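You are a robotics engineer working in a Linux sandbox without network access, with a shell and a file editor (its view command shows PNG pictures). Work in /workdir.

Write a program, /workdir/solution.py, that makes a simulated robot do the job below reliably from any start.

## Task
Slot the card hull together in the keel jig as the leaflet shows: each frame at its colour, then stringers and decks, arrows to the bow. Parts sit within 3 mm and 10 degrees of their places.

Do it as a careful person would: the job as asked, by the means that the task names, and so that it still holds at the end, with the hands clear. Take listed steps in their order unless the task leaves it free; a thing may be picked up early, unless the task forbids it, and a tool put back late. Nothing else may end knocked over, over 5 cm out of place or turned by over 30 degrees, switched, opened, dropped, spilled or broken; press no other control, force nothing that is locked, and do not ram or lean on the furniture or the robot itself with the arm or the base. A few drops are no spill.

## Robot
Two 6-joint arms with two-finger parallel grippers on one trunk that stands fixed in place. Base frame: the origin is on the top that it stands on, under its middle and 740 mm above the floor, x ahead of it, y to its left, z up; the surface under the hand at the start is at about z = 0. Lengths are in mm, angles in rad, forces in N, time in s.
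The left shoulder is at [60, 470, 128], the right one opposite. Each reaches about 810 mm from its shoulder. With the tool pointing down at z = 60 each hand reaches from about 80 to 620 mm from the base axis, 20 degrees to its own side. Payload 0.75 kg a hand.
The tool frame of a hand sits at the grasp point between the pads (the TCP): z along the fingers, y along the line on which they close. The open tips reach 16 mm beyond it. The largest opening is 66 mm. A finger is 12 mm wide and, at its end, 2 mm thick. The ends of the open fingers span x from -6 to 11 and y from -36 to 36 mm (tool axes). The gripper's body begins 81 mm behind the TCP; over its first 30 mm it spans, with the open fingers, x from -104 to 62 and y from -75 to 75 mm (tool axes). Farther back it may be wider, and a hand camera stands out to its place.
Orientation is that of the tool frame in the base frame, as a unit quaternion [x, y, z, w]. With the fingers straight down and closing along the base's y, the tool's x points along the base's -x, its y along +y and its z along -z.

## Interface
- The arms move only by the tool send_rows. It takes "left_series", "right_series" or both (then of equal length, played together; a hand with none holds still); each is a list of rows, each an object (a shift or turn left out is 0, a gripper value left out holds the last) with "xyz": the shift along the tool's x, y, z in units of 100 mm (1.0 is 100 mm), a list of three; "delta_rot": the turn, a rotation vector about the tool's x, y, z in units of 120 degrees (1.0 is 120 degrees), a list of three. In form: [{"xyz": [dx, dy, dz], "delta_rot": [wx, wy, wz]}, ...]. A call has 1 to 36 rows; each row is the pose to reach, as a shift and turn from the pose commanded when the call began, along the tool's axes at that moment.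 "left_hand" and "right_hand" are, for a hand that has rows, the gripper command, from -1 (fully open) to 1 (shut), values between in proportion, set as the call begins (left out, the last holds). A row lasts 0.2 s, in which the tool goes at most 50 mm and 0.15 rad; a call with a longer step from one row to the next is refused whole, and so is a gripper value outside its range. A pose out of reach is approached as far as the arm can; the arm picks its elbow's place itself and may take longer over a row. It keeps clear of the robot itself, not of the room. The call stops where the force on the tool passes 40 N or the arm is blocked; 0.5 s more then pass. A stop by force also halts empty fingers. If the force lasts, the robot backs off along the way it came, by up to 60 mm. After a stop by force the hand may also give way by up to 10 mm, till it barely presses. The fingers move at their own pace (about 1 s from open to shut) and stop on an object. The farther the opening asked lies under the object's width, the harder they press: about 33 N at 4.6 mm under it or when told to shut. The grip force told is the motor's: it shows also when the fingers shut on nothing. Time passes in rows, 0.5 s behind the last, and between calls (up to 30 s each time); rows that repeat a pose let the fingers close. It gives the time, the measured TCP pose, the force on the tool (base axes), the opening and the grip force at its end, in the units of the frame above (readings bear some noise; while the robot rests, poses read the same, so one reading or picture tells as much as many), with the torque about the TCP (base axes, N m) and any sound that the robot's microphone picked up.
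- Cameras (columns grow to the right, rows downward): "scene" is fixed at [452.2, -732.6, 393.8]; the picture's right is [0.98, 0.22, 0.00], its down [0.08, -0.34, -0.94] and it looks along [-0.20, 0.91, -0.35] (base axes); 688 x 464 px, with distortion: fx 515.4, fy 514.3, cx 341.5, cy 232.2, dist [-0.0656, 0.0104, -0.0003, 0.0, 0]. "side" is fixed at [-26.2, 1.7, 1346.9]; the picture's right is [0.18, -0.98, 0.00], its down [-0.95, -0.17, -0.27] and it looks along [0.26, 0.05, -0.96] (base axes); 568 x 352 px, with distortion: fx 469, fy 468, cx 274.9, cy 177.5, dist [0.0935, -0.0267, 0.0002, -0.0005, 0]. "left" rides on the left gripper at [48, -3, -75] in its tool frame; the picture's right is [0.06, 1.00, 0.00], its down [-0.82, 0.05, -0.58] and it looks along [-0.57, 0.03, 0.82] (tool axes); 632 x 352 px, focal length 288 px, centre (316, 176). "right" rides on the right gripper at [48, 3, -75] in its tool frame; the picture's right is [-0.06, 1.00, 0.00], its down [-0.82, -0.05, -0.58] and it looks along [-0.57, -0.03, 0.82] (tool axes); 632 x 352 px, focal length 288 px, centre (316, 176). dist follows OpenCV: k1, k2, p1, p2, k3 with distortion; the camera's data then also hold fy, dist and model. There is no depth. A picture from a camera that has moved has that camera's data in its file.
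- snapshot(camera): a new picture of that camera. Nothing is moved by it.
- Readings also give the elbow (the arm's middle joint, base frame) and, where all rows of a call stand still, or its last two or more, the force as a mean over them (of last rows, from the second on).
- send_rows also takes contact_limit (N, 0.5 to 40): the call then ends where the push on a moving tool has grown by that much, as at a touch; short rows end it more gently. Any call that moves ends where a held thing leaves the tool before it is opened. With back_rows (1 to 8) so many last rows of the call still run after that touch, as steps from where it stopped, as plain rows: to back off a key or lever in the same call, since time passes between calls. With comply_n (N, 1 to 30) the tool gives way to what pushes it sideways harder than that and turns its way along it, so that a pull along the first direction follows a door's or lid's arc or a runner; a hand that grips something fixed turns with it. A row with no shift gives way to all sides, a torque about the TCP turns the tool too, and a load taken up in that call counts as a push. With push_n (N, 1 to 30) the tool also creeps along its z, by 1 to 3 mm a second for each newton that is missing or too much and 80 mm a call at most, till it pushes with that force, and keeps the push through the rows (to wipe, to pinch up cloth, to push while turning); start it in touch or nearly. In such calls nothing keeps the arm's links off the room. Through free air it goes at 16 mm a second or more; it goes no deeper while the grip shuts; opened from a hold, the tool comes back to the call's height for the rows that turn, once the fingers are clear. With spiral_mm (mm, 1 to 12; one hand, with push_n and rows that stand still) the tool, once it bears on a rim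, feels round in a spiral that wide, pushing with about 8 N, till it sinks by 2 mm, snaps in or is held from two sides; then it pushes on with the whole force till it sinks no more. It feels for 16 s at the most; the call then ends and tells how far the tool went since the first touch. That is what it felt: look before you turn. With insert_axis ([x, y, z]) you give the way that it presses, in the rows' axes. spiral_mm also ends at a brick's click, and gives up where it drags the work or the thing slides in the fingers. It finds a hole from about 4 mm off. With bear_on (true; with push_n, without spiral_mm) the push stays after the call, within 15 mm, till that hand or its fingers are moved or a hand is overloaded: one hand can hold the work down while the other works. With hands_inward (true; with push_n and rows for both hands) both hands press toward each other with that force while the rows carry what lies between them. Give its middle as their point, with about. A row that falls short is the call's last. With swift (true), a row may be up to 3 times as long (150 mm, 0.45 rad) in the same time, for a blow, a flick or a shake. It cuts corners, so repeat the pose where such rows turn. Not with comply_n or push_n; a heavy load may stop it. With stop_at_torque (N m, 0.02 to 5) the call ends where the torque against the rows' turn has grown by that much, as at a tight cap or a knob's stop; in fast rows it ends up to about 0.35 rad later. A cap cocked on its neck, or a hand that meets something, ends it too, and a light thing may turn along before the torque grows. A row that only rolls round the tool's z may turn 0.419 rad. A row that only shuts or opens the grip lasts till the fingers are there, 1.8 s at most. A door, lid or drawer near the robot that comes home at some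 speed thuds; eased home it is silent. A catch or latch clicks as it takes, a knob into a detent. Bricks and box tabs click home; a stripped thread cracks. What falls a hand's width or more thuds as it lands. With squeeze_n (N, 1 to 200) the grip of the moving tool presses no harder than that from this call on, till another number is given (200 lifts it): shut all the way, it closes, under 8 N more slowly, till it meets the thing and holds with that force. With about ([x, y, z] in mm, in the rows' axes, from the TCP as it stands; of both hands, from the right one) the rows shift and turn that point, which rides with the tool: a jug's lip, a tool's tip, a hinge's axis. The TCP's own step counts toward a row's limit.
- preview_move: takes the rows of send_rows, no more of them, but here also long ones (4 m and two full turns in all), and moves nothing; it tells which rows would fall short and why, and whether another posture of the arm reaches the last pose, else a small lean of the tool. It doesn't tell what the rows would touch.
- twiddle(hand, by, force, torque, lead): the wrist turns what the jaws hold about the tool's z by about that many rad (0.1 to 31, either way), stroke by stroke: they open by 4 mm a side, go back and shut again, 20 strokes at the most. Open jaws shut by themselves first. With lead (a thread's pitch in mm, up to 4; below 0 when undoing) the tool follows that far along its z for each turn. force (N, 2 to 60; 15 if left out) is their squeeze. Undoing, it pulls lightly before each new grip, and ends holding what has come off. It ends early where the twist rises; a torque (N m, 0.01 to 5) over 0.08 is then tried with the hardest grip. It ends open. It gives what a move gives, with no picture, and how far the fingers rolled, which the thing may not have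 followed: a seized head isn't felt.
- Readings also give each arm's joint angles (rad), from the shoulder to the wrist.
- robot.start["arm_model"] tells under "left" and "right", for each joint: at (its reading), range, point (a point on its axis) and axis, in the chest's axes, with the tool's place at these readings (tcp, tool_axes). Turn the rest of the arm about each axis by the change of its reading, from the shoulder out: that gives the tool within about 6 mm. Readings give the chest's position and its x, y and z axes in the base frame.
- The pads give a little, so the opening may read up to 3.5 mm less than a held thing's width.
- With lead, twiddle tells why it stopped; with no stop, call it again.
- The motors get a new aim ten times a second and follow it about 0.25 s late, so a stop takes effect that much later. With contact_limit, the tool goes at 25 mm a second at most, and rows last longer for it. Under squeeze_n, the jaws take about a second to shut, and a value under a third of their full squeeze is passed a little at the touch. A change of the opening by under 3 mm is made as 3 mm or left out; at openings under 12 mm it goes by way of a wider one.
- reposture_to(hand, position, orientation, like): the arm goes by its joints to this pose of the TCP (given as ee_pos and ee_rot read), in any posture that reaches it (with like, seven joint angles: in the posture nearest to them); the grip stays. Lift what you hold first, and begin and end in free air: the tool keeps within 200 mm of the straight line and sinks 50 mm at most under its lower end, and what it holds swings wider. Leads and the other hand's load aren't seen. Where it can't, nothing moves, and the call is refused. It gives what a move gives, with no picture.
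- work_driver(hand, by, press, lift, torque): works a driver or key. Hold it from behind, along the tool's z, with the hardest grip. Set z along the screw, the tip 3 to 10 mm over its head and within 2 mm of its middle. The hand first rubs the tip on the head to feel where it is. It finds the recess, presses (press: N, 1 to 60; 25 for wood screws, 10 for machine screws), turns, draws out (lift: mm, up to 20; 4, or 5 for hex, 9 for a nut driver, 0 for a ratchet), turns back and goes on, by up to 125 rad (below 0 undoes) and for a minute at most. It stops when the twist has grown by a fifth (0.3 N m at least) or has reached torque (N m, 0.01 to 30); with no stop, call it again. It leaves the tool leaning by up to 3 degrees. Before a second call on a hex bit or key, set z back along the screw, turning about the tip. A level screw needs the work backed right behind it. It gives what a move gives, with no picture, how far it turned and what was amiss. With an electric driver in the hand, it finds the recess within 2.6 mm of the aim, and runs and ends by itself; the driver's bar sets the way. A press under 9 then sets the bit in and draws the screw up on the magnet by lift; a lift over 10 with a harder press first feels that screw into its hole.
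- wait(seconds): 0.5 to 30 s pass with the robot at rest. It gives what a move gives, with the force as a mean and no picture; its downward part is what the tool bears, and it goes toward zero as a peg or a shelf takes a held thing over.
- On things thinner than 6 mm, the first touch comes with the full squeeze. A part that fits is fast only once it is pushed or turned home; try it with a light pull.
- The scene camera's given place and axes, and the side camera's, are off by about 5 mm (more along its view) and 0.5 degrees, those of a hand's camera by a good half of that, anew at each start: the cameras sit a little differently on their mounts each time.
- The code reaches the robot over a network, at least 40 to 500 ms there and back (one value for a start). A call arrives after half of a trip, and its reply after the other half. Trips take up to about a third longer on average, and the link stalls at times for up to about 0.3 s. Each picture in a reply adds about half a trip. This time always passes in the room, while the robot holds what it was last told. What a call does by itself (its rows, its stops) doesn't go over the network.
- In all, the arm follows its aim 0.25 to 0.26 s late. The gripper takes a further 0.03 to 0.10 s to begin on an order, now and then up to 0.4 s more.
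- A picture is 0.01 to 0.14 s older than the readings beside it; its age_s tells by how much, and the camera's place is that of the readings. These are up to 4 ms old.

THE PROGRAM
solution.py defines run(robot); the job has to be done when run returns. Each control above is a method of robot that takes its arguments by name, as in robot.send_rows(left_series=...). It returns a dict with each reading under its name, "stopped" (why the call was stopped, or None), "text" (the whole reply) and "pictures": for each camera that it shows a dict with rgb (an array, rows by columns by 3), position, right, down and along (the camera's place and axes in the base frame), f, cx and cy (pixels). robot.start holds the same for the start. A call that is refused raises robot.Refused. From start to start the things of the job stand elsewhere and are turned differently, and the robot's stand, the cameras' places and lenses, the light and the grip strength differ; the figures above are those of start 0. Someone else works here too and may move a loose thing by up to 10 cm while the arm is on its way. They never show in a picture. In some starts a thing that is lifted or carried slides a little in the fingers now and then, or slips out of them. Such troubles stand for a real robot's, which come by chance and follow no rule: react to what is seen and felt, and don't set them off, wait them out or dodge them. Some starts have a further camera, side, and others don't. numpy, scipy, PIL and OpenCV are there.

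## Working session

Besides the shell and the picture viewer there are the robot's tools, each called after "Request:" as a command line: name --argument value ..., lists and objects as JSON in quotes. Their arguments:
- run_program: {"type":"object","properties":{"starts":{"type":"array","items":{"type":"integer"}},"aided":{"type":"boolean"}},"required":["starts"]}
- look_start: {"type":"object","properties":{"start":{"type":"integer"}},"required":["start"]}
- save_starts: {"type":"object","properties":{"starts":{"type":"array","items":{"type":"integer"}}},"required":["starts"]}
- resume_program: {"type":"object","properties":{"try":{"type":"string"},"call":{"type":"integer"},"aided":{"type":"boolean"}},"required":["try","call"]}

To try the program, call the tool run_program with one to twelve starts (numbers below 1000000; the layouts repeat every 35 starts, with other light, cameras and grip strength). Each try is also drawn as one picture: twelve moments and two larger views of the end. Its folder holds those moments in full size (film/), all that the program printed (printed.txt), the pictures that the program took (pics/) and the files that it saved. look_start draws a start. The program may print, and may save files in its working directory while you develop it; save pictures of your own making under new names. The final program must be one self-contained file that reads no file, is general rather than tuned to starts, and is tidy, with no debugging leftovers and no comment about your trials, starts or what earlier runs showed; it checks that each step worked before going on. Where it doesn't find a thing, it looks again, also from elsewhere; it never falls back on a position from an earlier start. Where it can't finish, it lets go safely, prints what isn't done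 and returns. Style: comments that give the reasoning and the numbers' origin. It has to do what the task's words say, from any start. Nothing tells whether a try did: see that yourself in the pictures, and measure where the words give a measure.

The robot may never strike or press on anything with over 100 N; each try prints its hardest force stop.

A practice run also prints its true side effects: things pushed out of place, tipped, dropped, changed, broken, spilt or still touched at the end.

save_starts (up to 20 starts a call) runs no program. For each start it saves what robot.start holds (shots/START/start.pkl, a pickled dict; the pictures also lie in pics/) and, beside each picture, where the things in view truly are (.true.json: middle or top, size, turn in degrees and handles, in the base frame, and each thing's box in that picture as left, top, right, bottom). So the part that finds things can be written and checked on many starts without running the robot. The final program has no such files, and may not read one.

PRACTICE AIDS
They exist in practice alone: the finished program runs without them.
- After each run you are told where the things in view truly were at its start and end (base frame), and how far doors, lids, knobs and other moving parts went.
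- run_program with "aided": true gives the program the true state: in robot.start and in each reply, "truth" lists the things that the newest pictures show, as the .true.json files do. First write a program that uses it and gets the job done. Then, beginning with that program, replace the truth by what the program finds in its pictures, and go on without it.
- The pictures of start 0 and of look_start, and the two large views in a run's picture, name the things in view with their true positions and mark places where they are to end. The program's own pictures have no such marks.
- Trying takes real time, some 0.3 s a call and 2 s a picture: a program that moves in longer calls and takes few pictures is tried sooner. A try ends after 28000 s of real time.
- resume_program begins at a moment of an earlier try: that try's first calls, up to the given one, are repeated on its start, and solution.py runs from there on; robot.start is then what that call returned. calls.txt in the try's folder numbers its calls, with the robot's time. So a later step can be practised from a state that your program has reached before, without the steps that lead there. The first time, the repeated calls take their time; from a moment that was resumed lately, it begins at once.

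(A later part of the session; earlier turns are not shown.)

```bash
cd /workdir; cat src/e_hand.py src/f_room.py src/g_rig.py
```

```text
# ---------------------------------------------------------------- the arms

JOINTS = [0, 1, 3, 4, 5, 6]  # the third of the seven readings is no joint
WRIST = 200.0                # from the wrist's axes to the TCP
WANDER = spread(1.5, 0.4)    # what the joints' zero errors leave unexplained of a hand's pose


class Chain:
    """An arm's joints, from the robot's own description of them."""

    def __init__(self, model, chest):
        self.zero, self.limits = np.array(model['at'])[JOINTS], np.array(model['range'])[JOINTS]
        self.points, axes = carry(chest, np.array(model['point'])[JOINTS]), np.array(model['axis'])[JOINTS] @ chest[:3, :3].T
        self.axes = axes / norm(axes, axis=1, keepdims=True)
        self.tool = chest @ pose(from_quaternion(quaternion(np.array(model['tool_axes']).T)), model['tcp'])

    def forward(self, q):
        """The tool's pose, and the joints' places and axes."""
        m, places, axes = np.eye(4), [], []
        for point, axis, angle in zip(self.points, self.axes, q - self.zero):
            places.append(m[:3, :3] @ point + m[:3, 3])
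            axes.append(m[:3, :3] @ axis)
            r = rotation(axis * angle)
            m = m @ pose(r, point - r @ point)
        return m @ self.tool, np.array(places), np.array(axes)

    def inverse(self, goal, q):
        """The joints for a pose, on from those given; None if it is out of reach."""
        for _ in range(25):
            now, places, axes = self.forward(q)
            miss = difference(now, goal)
            if norm(miss[:3]) < 0.02 and norm(miss[3:]) < 1e-4:
                return q
            step = solve(np.vstack([np.cross(axes, now[:3, 3] - places).T, axes.T]) + 1e-9 * np.eye(6), miss)
            q = q + step * min(1, 0.5 / np.abs(step).max())
            if q[2] < self.limits[2, 0]:
                break
        return None

    def reach(self, goal):
        """The joints for a pose, with the elbow up and the wrist unwound; None if it is out of reach."""
        q, wrist = self.zero.copy(), carry(goal, (0, 0, -WRIST)) - self.points[0]
        now = self.tool[:3, 3] - self.points[0]
        q[0] += np.arctan2(np.cross(now, wrist) @ self.axes[0], now[:2] @ wrist[:2])
        tool, _, axes = self.forward(q)
        q[5] += np.radians(heading(goal @ inv(tool))) * np.sign(axes[5, 2])
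        q = self.inverse(goal, q)
        return None if q is None else (q + np.pi) % (2 * np.pi) - np.pi

    def play(self, q):
        """The middle and the half-width of the band in which friction holds each joint off its command.

        Measured by moving the joints to and fro. The shoulder's band grows with the lever it carries.
        """
        tool, places, axes = self.forward(q)
        lever = -np.cross(axes[1], tool[:3, 3] - places[1])[2]
        return (np.array([0, 0.053 * (lever - 70), 7.3, 0, 0, 0]) / 1000,
                np.array([2.3, 6 + 0.028 * lever, 8.5, 3.1, 4.4, 2.8]) / 1000)

    def room(self, q):
        """How far the nearest joint is from its stop, the wrist from being straight, or the elbow nearly so."""
        return min(np.min(q - self.limits[:, 0]), np.min(self.limits[:, 1] - q), q[4] - 0.15, (q[2] - 0.15) / 2)


def mount_from_fingers(picture, mount, opening):
    """The camera's pose in the tool frame, from the outline of the open fingers against the bench."""
    lines = [np.linspace(a, b, 4 + int(norm(np.subtract(a, b)) / 2.5)) + (0, opening / 2, 0) for a, b in FINGER_EDGES]
    lines += [line[::-1] * (1, -1, 1) for line in lines]

    def outline(camera):
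        pixels = [picture.pixels(carry(inv(camera), line)) for line in lines]
        runs = [(u[-1] - u[0]) / norm(u[-1] - u[0]) for u in pixels]
        normals = [np.tile((-run[1], run[0]), (len(u), 1)) for run, u in zip(runs, pixels)]
        return carry(inv(camera), np.vstack(lines)), np.vstack(pixels), np.vstack(normals)

    # First a grid of shifts, four times as wide as the mounts scatter: it gets brighter across the outline.
    light = cv2.GaussianBlur(np.log(picture.smooth.max(2) + 15), (0, 0), 1.5)
    slope = np.dstack([cv2.Sobel(light, -1, 1, 0), cv2.Sobel(light, -1, 0, 1)]) / 8
    points, _, normals = outline(mount)
    shifts = np.array(list(itertools.product(np.linspace(-8, 8, 23), np.linspace(-8, 8, 23), np.linspace(-14, 14, 21))))
    marks = np.tanh(np.sum(sample(slope, picture.pixels(points - shifts[:, None])) * normals, 2) / 0.08).mean(1)
    error = np.r_[shifts[marks.argmax()], 0, 0, 0]
    known = np.diag(spread((2, 2, 4), 0.2) ** -2)
    for width in (3, 2, 1.5, 1, 0.8, 0.8):
        points, pixels, normals = outline(mount @ nudge(error))
        miss, firm = match(*picture.steps(pixels, normals, np.tile((2.0, 0, 0), (len(pixels), 1)), 5), width)
        rows = -picture.slopes(points, normals)
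        error += solve(rows.T * firm @ rows + known, rows.T @ (firm * miss) - known @ error)
    return mount @ nudge(error), firm.mean()


class Hand:
    """One arm: where it truly is, by its readings and the filter, and what it was last told."""

    def __init__(self, world, name, start):
        self.world, self.name, self.side = world, name, 1 if name == 'left' else -1
        chest = pose(from_quaternion(quaternion(np.array(start['chest axes']).T)), start['chest position'])
        self.chain = Chain(start['arm_model'][name], chest)
        self.zeros = world.reserve(np.full(6, 0.04))  # they turn the tool by the task's 2 to 6 degrees
        self.wander = world.reserve(WANDER)
        self.fingers, self.gripper = [finger_shape(side) for side in (-1, 1)], gripper_shape()
        self.sent = self.held = self.seen_at = self.cache = None
        self.lag = np.zeros(6)  # what the joints trail by, beyond what play() expects
        self.take(start)
        self.mount = inv(self.read) @ Picture(start['pictures'][name]).read

    def take(self, reply):
        self.read = pose(from_quaternion(reply[self.name + '_ee_rot']), reply[self.name + '_ee_pos'])
        self.opening = reply[self.name + '_opening']
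        # The joint readings come in steps of 1.5 mrad; the pose is read more finely.
        coarse = np.array(reply[self.name + '_joint angles'])[JOINTS]
        fine = self.chain.inverse(self.read, coarse)
        self.q = coarse if fine is None else fine

    def age(self):
        """Lets the filter know how far the arm has moved since it last took part in a picture."""
        if self.seen_at is not None:
            gone = difference(self.seen_at, self.read)
            gone = np.hypot(norm(gone[:3]), 150 * norm(gone[3:]))
            self.world.forget(self.wander, WANDER, min(0.995, np.exp(-0.5 * (gone / 120) ** 2)))
        self.seen_at = self.read

    def locate(self):
        """The tool's pose on the bench, and its slopes."""
        x = self.world.x
        key = np.r_[self.q, x[self.world.index], x[self.zeros], x[self.wander], len(x)].tobytes()
        if self.cache is None or self.cache[0] != key:
            base, slopes = self.world.base()
            tool, places, axes = self.chain.forward(self.q + x[self.zeros])
            tool = base @ tool @ nudge(x[self.wander])
            slopes[:, self.zeros] = adjoint(base) @ np.vstack([np.cross(places, axes).T, axes.T])
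            slopes[:, self.wander] = adjoint(tool)
            self.cache = key, tool, slopes
        return self.cache[1], self.cache[2].copy()

    @property
    def tool(self):
        return self.locate()[0]

    def camera(self):
        tool, slopes = self.locate()
        return tool @ self.mount, slopes

    def joints(self, tool, near=None):
        """What the joints must read for the tool to be truly there on the bench; None if they can't."""
        x = self.world.x
        goal = inv(self.world.base()[0]) @ tool @ inv(nudge(x[self.wander]))
        q = self.chain.reach(goal) if near is None else self.chain.inverse(goal, near + x[self.zeros])
        return None if q is None else q - x[self.zeros]

    def commands(self, path):
        """The poses to command so that the joints, trailing as they do, pass through those of the path.

        A joint that is to move is led by the edge of its band. One that is to stay gets the middle.
        """
        poses, way = [], np.zeros(6)
        for before, q in zip([self.q] + path, path):
            way = np.clip(way + (q - before) / 0.001, -1, 1)
            middle, half = self.chain.play(q)
            poses.append(self.chain.forward(q - middle - self.lag + way * half)[0])
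        return poses, np.abs(way) == 1

    def screens(self, whole):
        fingers = [(shape, self.tool @ shift(y=side * self.opening / 2)) for shape, side in zip(self.fingers, (-1, 1))]
        return fingers + [(self.gripper, self.tool)] * whole


# ---------------------------------------------------------------- room to move

# Balls (x, y, z, radius) that hold the fingers, the body with its camera and bracket, and the wrist.
BALLS = np.array([(0, 0, -25, 45), (0, 42, -100, 42), (0, -42, -100, 42), (-70, 0, -105, 45), (45, 0, -90, 35),
                  (0, 0, -150, 45), (0, 0, -WRIST, 45)], float)
CORNERS = np.array(list(itertools.product((-104, 62), (-75, 0, 75), (-81,))), float)  # of the body, as in the task
HULL_TOP = 74.0            # the keel's tabs in the jig: nothing on the bench is higher
CARRY = HULL_TOP + 14      # the height of a carried part's lowest point; the arms keep it to about 5


def between(a, b, step=22.0, rounds=0):
    """Poses from a (left out) straight to b; rounds adds whole turns about the vertical."""
    yaw = heading(b @ inv(a)) + 360 * rounds
    lean = rotation_vector((turn(z=-yaw) @ b @ inv(a))[:3, :3])
    count = int(np.ceil(max(norm(b[:3, 3] - a[:3, 3]) / step, np.hypot(np.radians(yaw), norm(lean)) / 0.1, 1)))
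    return [pose(turn(z=yaw * t)[:3, :3] @ rotation(lean * t) @ a[:3, :3], a[:3, 3] + (b - a)[:3, 3] * t)
            for t in np.arange(1, count + 1) / count]


def raised(m, by):
    return shift(z=by) @ m


def balls(hand, tool, q):
    """The whole arm as balls on the bench."""
    _, shoulder, elbow = carry(hand.world.base()[0], hand.chain.forward(q)[1][:3])
    links = np.vstack([np.linspace(shoulder, elbow, 5), np.linspace(elbow, carry(tool, (0, 0, -WRIST)), 6)[1:-1]])
    return np.vstack([np.c_[carry(tool, BALLS[:, :3]), BALLS[:, 3]], np.c_[links, np.full(len(links), 45)]])


def apart(a, b):
    return np.min(norm(a[:, None, :3] - b[:, :3], axis=2) - a[:, None, 3] - b[:, 3])


def clearance(hand, tool, q, others=()):
    """The least gap from an arm to the bench's things, the leaflet, the mast, its own foot and other balls."""
    own, base = balls(hand, tool, q), hand.world.base()[0]
    corners = carry(tool, CORNERS)
    over_works = (np.abs(corners[:, :2] - (0, 5)) < (165, 235)).all(1)
    # The leaflet stands from x = 160 and leans back by 30 degrees; it is 400 wide.
    leaflet = np.maximum((own[:, :3] - (160, 0, 0)) @ (-0.866, 0, 0.5), np.abs(own[:, 1]) - 200) - own[:, 3]
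    gaps = [np.min(corners[:, 2] - np.where(over_works, HULL_TOP, 20)) + 10, leaflet.min() + 10]
    for axis, radius in ((base[:2, 3], 25), (carry(base, hand.chain.points[0])[:2], 60)):
        gaps.append(np.min(norm(own[:len(BALLS), :2] - axis, axis=1) - BALLS[:, 3]) - radius)
    return min(gaps + [apart(own, other) for other in others])


def ease(hand, tools, others=()):
    """How well an arm can take all these poses: 1 is ample, below 0 it can't."""
    worst = 1.0
    for tool in tools:
        q = hand.joints(tool)
        if q is None:
            return -1.0
        # 0.3 rad to the stops and 15 to 55 mm of air are all that is of use.
        worst = min(worst, hand.chain.room(q) / 0.3 - 0.2, (clearance(hand, tool, q, others) - 15) / 40)
        if worst < 0:
            break
    return worst


def trace(hand, tools, q):
    """The joints along some poses, on from q; None if the arm can't follow them."""
    path = []
    for tool in tools:
        q = hand.joints(tool, q)
        if q is None or hand.chain.room(q) < 0:
            return None
        path.append(q)
    return path


def route(hand, goal, others):
    """A joint path at height to the goal: straight if that is clear, else by a point on the arm's own side."""
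    start, end = hand.tool, hand.joints(goal)
    if end is None:
        return None
    need = min(15, clearance(hand, start, hand.q, others) - 3, clearance(hand, goal, end, others) - 3)
    height = max(start[2, 3], goal[2, 3])
    stops = [carry(hand.world.base()[0], (x, y * hand.side, height + z))
             for z in (0, 60) for x, y in ((260, 180), (320, 260), (240, 80), (300, 380))]
    for stop, rounds in itertools.product([None] + stops, (0, 1, -1)):
        tools = between(start, goal, rounds=rounds)
        if stop is not None:
            half = pose(tools[len(tools) // 2][:3, :3], stop)
            tools = between(start, half) + between(half, goal)
        path = trace(hand, tools, hand.q)
        if path and all(clearance(hand, tool, q, others) >= need for tool, q in zip(tools, path)):
            return path
    return None


def grip(point, facing, lean):
    """The tool with its tips at a point, its camera looking along facing and its fingers leaning that way."""
    axes = (turn(z=facing) @ turn(y=-lean))[:3, :3] @ DOWN
    return pose(axes, point - axes @ TIP)


def gaze(hand, point, facing, distance, height):
    """The tool with its camera at that distance and height from a point, which shows over the fingers."""
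    lean = np.degrees(np.arctan2(distance, height)) - 28  # the camera looks 35 degrees off the fingers
    axes = grip(np.zeros(3), facing, lean)[:3, :3]
    return pose(axes, point + carry(turn(z=facing), (-distance, 0, height)) - axes @ hand.mount[:3, 3])


# ---------------------------------------------------------------- the robot

class Trouble(Exception):
    """A step didn't work."""


class Rig:
    """The robot's calls, with the world kept up to date."""

    def __init__(self, robot):
        self.robot, self.world = robot, World()
        self.hands = self.world.hands = [Hand(self.world, name, robot.start) for name in ('left', 'right')]

    def other(self, hand):
        return self.hands[hand is self.hands[0]]

    def rest_of(self, hand):
        """The other arm, as something to keep clear of."""
        other = self.other(hand)
        return [balls(other, other.tool, other.q)]

    def call(self, control, **arguments):
        try:
            reply = getattr(self.robot, control)(**arguments)
        except self.robot.Refused as refusal:
            raise Trouble(f'the robot refused a call: {refusal}') from refusal
        for hand in self.hands:
            hand.take(reply)
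        return reply

    def anchor(self, hand):
        """Rows count from the commanded pose, which isn't read. This sets it without moving the hand."""
        aim = hand.commands([hand.q])[0][0]
        try:
            self.call('reposture_to', hand=hand.name, position=aim[:3, 3].tolist(),
                      orientation=quaternion(aim[:3, :3]).tolist())
        except Trouble:
            aim = hand.read
        hand.sent = aim

    def follow(self, hand, path, opening=None, free=True):
        """Takes the joints along a path. free tells that the hand touches nothing on the way."""
        if hand.sent is None:
            self.anchor(hand)
        aims, led = hand.commands(path)
        aims = [m for a, b in zip([hand.sent] + aims, aims) for m in between(a, b, 45)]
        jaws = {} if opening is None else {hand.name + '_hand': float(np.clip(1 - opening / 33, -1, 1))}
        for first in range(0, len(aims), 36):
            steps = [inv(hand.sent) @ aim for aim in aims[first:first + 36]]
            rows = [dict(xyz=(m[:3, 3] / 100).tolist(), delta_rot=(np.degrees(rotation_vector(m[:3, :3])) / 120).tolist())
                    for m in steps]
            reply = self.call('send_rows', **{hand.name + '_series': rows}, **jaws)
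            if reply['stopped'] or 'out of reach' in reply['text']:
                hand.sent = None
                raise Trouble(f'the {hand.name} arm stopped: {reply["stopped"] or "out of reach"}')
            hand.sent = hand.sent @ steps[-1]
        if free:  # each call has a scatter of its own, so only a fifth of a miss is put down to the joints
            hand.lag += 0.2 * led * np.clip(hand.q - path[-1], -0.01, 0.01)

    def go(self, hand, *goals, step=22.0, **how):
        """Moves straight from goal to goal."""
        tools = [m for a, b in zip((hand.tool,) + goals, goals) for m in between(a, b, step)]
        path = trace(hand, tools, hand.q)
        if path is None:
            raise Trouble(f'the {hand.name} arm does not reach')
        self.follow(hand, path + path[-1:], **how)

    def travel(self, hand, goal, **how):
        path = route(hand, goal, self.rest_of(hand))
        if path is None:
            raise Trouble(f'the {hand.name} arm finds no way')
        self.follow(hand, path + path[-1:], **how)

    def jaws(self, hand, opening):
        """Opens or shuts the fingers, which take up to 1.4 s, while the arm stays."""
        self.follow(hand, [hand.q] * 5, opening, free=False)

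    def snapshot(self, name):
        for hand in self.hands:
            hand.age()
        return Picture(self.robot.snapshot(camera=name)['pictures'][name])

    def look(self, hand, doubtful=()):
        """Takes a picture with a hand's camera into the filter."""
        picture = self.snapshot(hand.name)
        if not self.world.see(picture, hand, doubtful):
            raise Trouble(f'the {hand.name} camera does not make out the bench')
        return picture

    def stand_by(self, hand, point, facings, others=()):
        """Takes an empty hand to where it sees a point from near one of the facings, clear of the others."""
        views = [(gaze(hand, point, facing + off, distance, height), distance / 300 + abs(off) / 90 + height / 600)
                 for facing in facings for off in (0, 20, -20, 40, -40)
                 for distance in (190, 230, 280, 340, 420) for height in (120, 170)]
        others = self.rest_of(hand) + list(others)
        for tool, _ in sorted(views, key=lambda view: view[1]):
            if tool[2, 3] > CARRY + 25 and ease(hand, [tool], others) > 0.5:
                if path := route(hand, tool, self.rest_of(hand)):
                    return self.follow(hand, path, 66)
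        raise Trouble(f'the {hand.name} arm finds no place to watch from')
```

```bash
cd /workdir; cat src/h_find.py src/i_parts.py src/j_job.py dev/wrap.py dev/dbg.py
```

```text
# ---------------------------------------------------------------- finding parts by colour

def tinted(picture, drawing):
    """The picture's hues, less the light's and the camera's cast, as the bench's known paints show it."""
    known = np.isin(drawing.paints, ('mat', 'wood'))[drawing.face]
    if known.sum() < 500:
        return picture.hues
    return picture.hues - np.median(picture.hues[known] - drawing.hues[drawing.face[known]], 0).astype(np.float32)


def unlike(hues, paint, shades=(1, 0.7)):
    """The squared distance of hues from a paint in the likeliest shade. Strong colours scatter more."""
    wanted = hues_of(np.outer(shades, PAINT[paint]))
    scatter = np.r_[0.45, np.full(2, 0.06 + 0.11 * norm(wanted[0, 1:]))].astype(np.float32)
    return np.min([np.sum(((hues - shaded) / scatter) ** 2, -1) for shaded in wanted], 0)


def rack_colours(world, views):
    """The frames' colours along the rack, from pictures of it: each colour is given out once."""
    shapes, seen = [frame_shape(colour) for colour in ('red', 'blue')], [[] for _ in RACK_SLOTS]
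    for picture, viewer in views:
        # What a slot shows with the narrowest frames in the rack as well as with the widest is its own frame.
        drawings = [world.draw(picture, viewer, [(shape, slot) for slot in RACK_SLOTS]) for shape in shapes]
        hues = tinted(picture, drawings[1])
        for k, pixels in enumerate(seen):
            own = np.all([drawing.owner[drawing.face] == len(world.bodies()) + k for drawing in drawings], 0)
            pixels.append(hues[cv2.erode(own.astype(np.uint8), np.ones((3, 3))) > 0])
    seen = [np.vstack(pixels) for pixels in seen]
    if min(map(len, seen)) < 20:
        return None
    costs = [[np.log1p(unlike(pixels, colour, (1, 0.7, 0.5, 0.35))).mean() for colour in FRAMES] for pixels in seen]
    return [list(FRAMES)[k] for k in linear_sum_assignment(costs)[1]]


def probes(shape, random):
    """Points on a part's upper faces with the paint that each should show, and points round the part.

    Each paint gets as many points as it has area, within 12 to 60, so that a knob counts too.
    """
    upper = [k for k, normal in enumerate(shape.normals) if normal[2] > 0.9]
    flat = random.uniform(shape.corners[:, :2].min(0) - 9, shape.corners[:, :2].max(0) + 9, (1500, 2))
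    depth = np.array([[cv2.pointPolygonTest(shape.faces[k][:, :2].astype(np.float32), tuple(p), True) for p in flat]
                      for k in upper])
    on = {}
    for i, k in enumerate(upper):
        if shape.paints[k] not in ('none', 'ink'):
            bare = flat[(depth[i] > 0.7) & (depth[i + 1:] < -2).all(0)]
            on[shape.paints[k]] = np.insert(bare[:max(12, min(60, len(bare) // 10))], 2, shape.faces[k][0, 2], 1)
    return on, np.insert(flat[(depth[0] < -2) & (depth[0] > -9)][:60], 2, shape.faces[upper[0]][0, 2], 1)


def spot(world, picture, viewer, part, within):
    """The likeliest pose of a part that stands or lies the right way up, and its score from 0 to 1.

    within(points) tells which places on the bench come into question.
    """
    random, camera = world.random, viewer.camera()[0]
    on, around = probes(part.shape, random)
    drawing = world.draw(picture, viewer, without=part)
    hues, hidden = tinted(picture, drawing), drawing.owner[drawing.face] > 0
    hidden[[0, -1]] = hidden[:, [0, -1]] = True
    likes = [np.where(hidden, 0, np.exp(-0.25 * unlike(hues, paint))).astype(np.float32) for paint in on]
    # The main paint must not go on round the part; where that can't be seen, it counts half.
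    tests = list(zip(likes, on.values())) + [(np.where(hidden, 0.5, 1 - likes[0]).astype(np.float32), around)]
    inside = tests[0][1]
    rows, columns = np.nonzero(likes[0] > 0.4)
    rays = np.c_[(np.c_[columns, rows] - picture.centre) / picture.focal, np.ones(len(rows))] @ camera[:3, :3].T
    spots = camera[:3, 3] + rays * ((part.rest + inside[0, 2] - camera[2, 3]) / np.minimum(rays[:, 2], -1e-3))[:, None]
    spots = np.unique(np.round(spots[within(spots)] / 3), axis=0) @ (3, 3j, 0)  # the plane as complex numbers
    if len(spots) < 20:
        return None, 0.0

    def share(layer, points):
        flat = at[:, None] + np.exp(1j * yaw)[:, None] * (points @ (1, 1j, 0))
        laid = np.dstack([flat.real, flat.imag, np.broadcast_to(part.rest + points[:, 2], flat.shape)])
        return sample(layer, picture.pixels(carry(inv(camera), laid))).mean(1)

    # Each first guess lays some point of the part on a pixel of its paint, turned any way. The best breed.
    yaw = random.uniform(-np.pi, np.pi, 6000)
    at = random.choice(spots, len(yaw)) - np.exp(1j * yaw) * random.choice(inside @ (1, 1j, 0), len(yaw))
    for size in (8, 6, 4, 3, 2, 1.5, 1, 0):
        shares = [share(*test) for test in tests]
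        score = (shares[0] + shares[-1] - 1) * (0.5 + 0.5 * shares[-2])
        best = np.tile(np.argsort(-score)[:80], 12)
        noise = random.normal(size=(3, len(best))) * size * (np.arange(len(best)) >= 80)
        at, yaw = at[best] + noise[0] + 1j * noise[1], yaw[best] + noise[2] / np.abs(inside[:, :2]).max()
    return shift(at[0].real, at[0].imag, part.rest) @ turn(z=np.degrees(yaw[0])), score.max()


# ---------------------------------------------------------------- the parts

SNUG = spread((0.3, 0.3, 0.1), (1, 1, 1))  # how a part stands in its slot in the rack


class Part(Body):
    """A part with what the hands must know of it.

    seat     its place in the keel's axes
    entry    the height over the seat at which it starts to meet its slots
    across   its axis along which the fingers close; width is what they then hold
    keys     the points that have to be in line for it to go in
    grips    the tool's poses in its axes, each with a merit from 0 to 1
    facings  the directions from which the other hand best watches it go in
    """

    def __init__(self, world, name, shape, seat, entry, across, width, keys, grips, facings):
        super().__init__(world, name, shape)
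        self.seat, self.entry, self.across, self.width = seat, entry, across, width
        self.keys, self.grips, self.facings = np.array(keys, float), grips, facings
        world.parts.append(self)


def kit(world):
    """The parts in the leaflet's order."""
    def grips(points, facings, leans, best_lean):
        return [(grip(np.array(point, float), facing, lean), 1 - abs(lean - best_lean) / 100 - abs(point[1]) / 400)
                for point in points for facing in facings for lean in leans]

    # Keel and stringers are taken between two slots; the keel low down, so that it can't swing.
    parts = [Part(world, 'keel', keel_shape(), np.eye(4), 18, 0, 4, [(0, -205, 0), (0, 174, 0)],
                  grips([(0, y, 32) for y in (-86, -44, -2, 40, 82, 124)], (90, -90), range(0, 31, 10), 0), (45, -45))]
    # A frame is taken 10 deep and beside its middle, where the tips don't meet the keel and its tabs.
    for colour, y in STATIONS.items():
        parts.append(Part(world, colour + ' frame', frame_shape(colour), shift(0, y, 2), 28, 1, 4, [(0, 0, 0), (0, 0, 24)],
                          grips([(-13, 0, 40)], (0,), range(15, 36, 5), 20), (90, -90)))
    for name, x in (('far', 22), ('near', -22)):
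        parts.append(Part(world, name + ' stringer', stringer_shape(), shift(x, -44, 36), 16, 0, 4, [(0, -140, 0), (0, 140, 0)],
                          grips([(0, y, 8) for y in (-42, 0, 42)], (90, -90), range(0, 31, 10), 0), (45, -45)))
    # A deck is taken by its knob, across the keel: then the camera sees one of its slots.
    for name, (_, _, slots, y) in DECKS.items():
        parts.append(Part(world, name + ' deck', deck_shape(name), shift(0, y, 52), 8, 0, 24, [(0, s, 0) for s in slots],
                          grips([(0, np.mean(slots), 8.5)], (90, -90), range(-30, 31, 10), 0), (90, -90)))
    return parts


# ---------------------------------------------------------------- the job

def gap(part, goal):
    """How far the part's key points are beside those of a goal, and how far over them."""
    miss = carry(part.place, part.keys) - carry(goal, part.keys)
    return norm(miss[:, :2], axis=1).max(), miss[:, 2].max()


def carried(place, grasp=np.eye(4)):
    """The tool that holds a part by a grasp straight over a place, at the height for carrying."""
    return raised(place @ grasp, CARRY - place[2, 3])


class Job(Rig):
    def __init__(self, robot):
        super().__init__(robot)
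        self.parts = kit(self.world)
        self.keel, self.frames, self.stringers, self.decks = self.parts[0], self.parts[1:10], self.parts[10:12], self.parts[12:]

    def seat(self, part):
        return KEEL_SEAT if part is self.keel else self.keel.place @ part.seat

    def begin(self):
        """Finds the cameras' mounts, the bench, and what stands in the rack and the rests."""
        world, pictures = self.world, {name: Picture(data) for name, data in self.robot.start['pictures'].items()}
        for hand in self.hands:
            hand.mount = mount_from_fingers(pictures[hand.name], hand.mount, hand.opening)[0]
        self.keel.put(KEEL_REST, spread((0.3, 3, 0.1), (0.1, 1, 0.1)))
        shapes = [frame.shape for frame in self.frames]
        for frame, slot in zip(self.frames, RACK_SLOTS):  # as yet they only hide what is behind them
            frame.shape = Shape().screen(frame_shape('blue').corners).done()
            frame.put(slot, SNUG)
        views = [(pictures[hand.name], hand) for hand in self.hands]
        for picture, viewer in [(pictures['scene'], FixedCamera(world, pictures['scene']))] + views:
            world.see(picture, viewer, far=True)
        for frame, shape in zip(self.frames, shapes):
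            frame.shape, frame.anchor = shape, None
        colours = rack_colours(world, views)
        for colour, frame in zip(FRAMES, self.frames):
            frame.put(RACK_SLOTS[colours.index(colour)], SNUG)
        for stringer, rest in zip(self.stringers, STRINGER_RESTS):
            stringer.rest = rest[2, 3]
            stringer.put(rest, spread((0.3, 5, 0.1), (0.1, 1, 0.1)))

    def plan(self, part, places, hands=None):
        """The hand and the grasp that best suit all the places, and how well."""
        options = []
        for hand, (grasp, merit) in itertools.product(hands or self.hands, part.grips):
            tools = [tool for place in places for tool in (place @ grasp, carried(place, grasp))]
            room = ease(hand, tools)
            options.append((min(room, 0.7) + merit if room > 0 else room, hand, grasp))
        return max(options, key=lambda option: option[0])

    def clear_the_way(self, hand, tools, part, anyway=False):
        """Has the other hand watch a part's seat from where it is clear of this hand at all those poses."""
        other, taken = self.other(hand), [balls(hand, tool, hand.joints(tool)) for tool in tools]
        if anyway or clearance(other, other.tool, other.q, taken) < 30:
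            self.stand_by(other, self.seat(part)[:3, 3] + (0, 0, 30), part.facings, taken)

    def pick(self, hand, part, grasp):
        over = raised(part.place @ grasp, CARRY - carry(part.place @ grasp, TIP)[2])
        self.travel(hand, over, opening=part.width + 32)
        part.loosen(spread((1.5, 1.5, 0), (0, 0, 1)))
        self.look(hand, [part])
        if part.support < 0.4:
            raise Trouble(f'the {part.name} is not where it was')
        self.go(hand, raised(part.place @ grasp, 25), part.place @ grasp, step=12)
        self.look(hand)
        for _ in range(3):
            miss = inv(part.place @ grasp) @ hand.tool
            if abs(miss[1, 3]) < 0.7 and norm(miss[:3, 3]) < 1.5:
                break
            self.go(hand, part.place @ grasp)
        held = inv(hand.tool) @ part.place
        self.jaws(hand, 0)
        if abs(hand.opening - part.width + 1.5) > 3:
            raise Trouble(f'the fingers did not close on the {part.name}')
        # The pads set the part square between them; in their plane it stays as it was.
        normal = held[:3, part.across] * np.sign(held[1, part.across])
        held = shift(*TIP) @ pose(rotation(np.cross(normal, (0, 1, 0)))) @ shift(*-TIP) @ held
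        held[1, 3] = 0
        part.put(held, spread(0.3, 0.3), hand)
        part.loosen(spread(0, 1), carry(inv(held), TIP))
        self.go(hand, raised(hand.tool, 25), step=8, free=False)
        self.go(hand, raised(hand.tool, CARRY - part.place[2, 3]), step=15)

    def watch(self, hand, part, slack):
        """Looks at a held part with both cameras. slack is how far it may have slid, in mm and degrees."""
        part.loosen(spread(slack, slack), carry(inv(part.own()), TIP))
        self.look(hand, [part])
        self.look(self.other(hand), [part])

    def bring(self, hand, part, goal, **how):
        self.go(hand, goal @ inv(part.own()), **how)

    def set_in(self, hand, part):
        for attempt in range(3):
            self.bring(hand, part, raised(self.seat(part), part.entry + 4), step=10)
            self.watch(hand, part, 0.3)
            for _ in range(5):
                if gap(part, self.seat(part))[0] < (0.7 if part.entry > 10 else 0.4):
                    break
                self.bring(hand, part, raised(self.seat(part), part.entry + 4))
            self.go(hand, raised(hand.tool, -10), step=3, free=False)
            for _ in range(2):
                left = gap(part, self.seat(part))[1]
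                self.go(hand, raised(hand.tool, -left - 2), step=4, free=False)
            self.watch(hand, part, 1)
            if gap(part, self.seat(part))[1] < 1.5:
                return
            self.go(hand, raised(hand.tool, part.entry + 4 - gap(part, self.seat(part))[1]), step=6, free=False)
        raise Trouble(f'the {part.name} does not go in')

    def let_go(self, hand, part):
        place = part.place
        self.jaws(hand, part.width + 12)
        part.put(place, spread(1, 1.5))
        self.go(hand, raised(hand.tool, 15), raised(hand.tool, CARRY - carry(hand.tool, TIP)[2] + 10), step=12)

    def fit_in(self, part):
        seat = self.seat(part)
        merit, hand, grasp = self.plan(part, [part.place, seat])
        if merit < 0:
            raise Trouble(f'no arm reaches the {part.name} and its place')
        tools = [part.place @ grasp, carried(part.place, grasp), carried(seat, grasp), seat @ grasp]
        self.clear_the_way(hand, tools, part)
        self.pick(hand, part, grasp)
        self.travel(hand, carried(self.seat(part), inv(part.own())))
        self.clear_the_way(hand, tools[2:], part, anyway=True)
        self.watch(hand, part, 3)
        self.set_in(hand, part)
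        self.let_go(hand, part)
        self.look(hand, [part])
        self.look(self.other(hand), [part])

    def run(self):
        self.begin()
        for part in self.parts[:12]:
            self.fit_in(part)


def run(robot):
    Job(robot).run()
"""Development wrapper: logs, overlays."""
import sys, time, pickle, os, traceback, importlib.util
import numpy as np, cv2
from kin import Log
np.set_printoptions(suppress=True, linewidth=220, precision=1)
def overlay(H,picture,world,viewer,sc=2):
    found=world.measure(picture,viewer,world.bodies(),world.covariance,3)
    im=cv2.resize(np.ascontiguousarray(picture.rgb[:,:,::-1]),None,fx=sc,fy=sc,interpolation=cv2.INTER_CUBIC)
    for f in found:
        r,w=H.match(f['offsets'],f['weights'],0.8)
        for p,n,k in zip(f['pixels'],f['normals'],w):
            c=(0,255,0) if k>0.5 else (255,0,255)
            t=np.array([n[1],-n[0]])*1.2; a=((p+t+0.5)*sc-0.5)*16; b=((p-t+0.5)*sc-0.5)*16
            cv2.line(im,tuple(a.astype(int)),tuple(b.astype(int)),c,1,cv2.LINE_AA,4)
    return im
def d6(H,a,b):
    d=H.difference(a,b); return np.r_[d[:3],np.degrees(d[3:])]
def instrument(H, save=True):
    S=dict(t=0,n=0,pic=0,truth=None)
    call0=H.Rig.call
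    def call(self,control,**k):
        r=call0(self,control,**k); S['t']=r['time']; S['n']+=1; S['r']=r
        if r['stopped'] or 'out of reach' in r['text']: print('   !!',control,r['stopped'],'|',r['text'][-400:].replace('\n',' / '))
        for line in r['text'].split('\n'):
            if 'sound' in line or 'thud' in line or 'click' in line: print('   !!',line)
        return r
    H.Rig.call=call
    follow0=H.Rig.follow
    def follow(self,hand,path,*a,**k):
        w=self.world; want=w.base()[0]@hand.chain.forward(path[-1]+w.x[hand.zeros])[0]@H.nudge(w.x[hand.wander]); t0=hand.tool
        try: follow0(self,hand,path,*a,**k)
        finally:
            print(f"  {S['t']:6.1f} c{S['n']+S['pic']} {hand.name[0]} {len(path):2} to {want[:3,3]} miss {d6(H,want,hand.tool)} open {hand.opening} F {np.round(S['r'][hand.name+'_force'])}")
    H.Rig.follow=follow
    snap0=H.Rig.snapshot
    def snapshot(self,name):
        S['pic']+=1; return snap0(self,name)
    H.Rig.snapshot=snapshot
    see0=H.World.see
    def see(self,picture,viewer,doubtful=(),far=False):
        before=viewer.camera()[0]; B=[(b,b.own()) for b in self.bodies() if b in doubtful or b.holder]; t0=time.process_time()
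        ok=see0(self,picture,viewer,doubtful,far); name=getattr(viewer,'name','fixed')
        msg=f"      see {S['pic']:03} {name[0]} {ok} {self.bench.support:.2f}/{self.bench.points} {time.process_time()-t0:.1f}s"
        if name!='fixed': msg+=f" tool {d6(H,before@H.inv(viewer.mount),viewer.tool)}"
        for b,o in B:
            msg+=f" | {b.name} {b.support:.2f}/{b.points} by {d6(H,np.eye(4),H.inv(o)@b.own())}"
            if 'job' in S and hasattr(b,'seat'):
                d=d6(H,S['job'].seat(b),b.place)
                msg+=f" off {d}" if np.linalg.norm(d[:2])<30 else f" at {b.place[:3,3]} {H.heading(b.place):.0f}"
        print(msg)
        if save:
            os.makedirs('ov',exist_ok=True); cv2.imwrite(f"ov/{S['pic']:03}_{name}.jpg",overlay(H,picture,self,viewer),[1,85])
        return ok
    H.World.see=see
    for name in ('pick','set_in','let_go','fit_in','locate','set_down','press'):
        if hasattr(H.Job,name):
            def mk(f,name):
                def g(self,*a,**k):
                    S['job']=self
                    print(name.upper(),*[getattr(x,'name','') for x in a],*[f"grasp {H.carry(x,H.TIP)} z {x[:3,2].round(2).tolist()}" for x in a if isinstance(x,np.ndarray) and x.shape==(4,4)],flush=True)
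                    return f(self,*a,**k)
                return g
            setattr(H.Job,name,mk(getattr(H.Job,name),name))
    init0=H.Trouble.__init__
    def init(self,*a): print('TROUBLE',*a); init0(self,*a)
    H.Trouble.__init__=init
    return S
def main(H,robot):
    instrument(H); t0=time.time(); c0=time.process_time()
    try: H.run(Log(robot))
    except Exception: traceback.print_exc(file=sys.stdout)
    print('real',time.time()-t0,'cpu',time.process_time()-c0)
from hull import *
def overlay(picture,world,viewer,sc=2):
    found=world.measure(picture,viewer,world.bodies(),world.covariance,3)
    im=cv2.resize(np.ascontiguousarray(picture.rgb[:,:,::-1]),None,fx=sc,fy=sc,interpolation=cv2.INTER_CUBIC)
    cam=viewer.camera()
    for f in found:
        place,_=world.relative(f['body'],cam); u=picture.pixels(carry(place,f['points']))
        gone=np.sum((u-f['pixels'])*f['normals'],1); r,w=match(f['offsets']-gone[:,None],f['weights'],0.8)
        for p,n,k in zip(u,f['normals'],w):
            c=(0,255,0) if k>0.5 else (255,0,255)
            t=np.array([n[1],-n[0]])*1.2; a=((p+t+0.5)*sc-0.5)*16; b=((p-t+0.5)*sc-0.5)*16
            cv2.line(im,tuple(a.astype(int)),tuple(b.astype(int)),c,1,cv2.LINE_AA,4)
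    return im
def sheet(ims,cols,out):
    h=max(i.shape[0] for i in ims); w=max(i.shape[1] for i in ims)
    ims=[cv2.copyMakeBorder(i,0,h-i.shape[0],0,w-i.shape[1],0) for i in ims]
    while len(ims)%cols: ims.append(np.zeros_like(ims[0]))
    cv2.imwrite(out,np.vstack([np.hstack(ims[i:i+cols]) for i in range(0,len(ims),cols)]))
```

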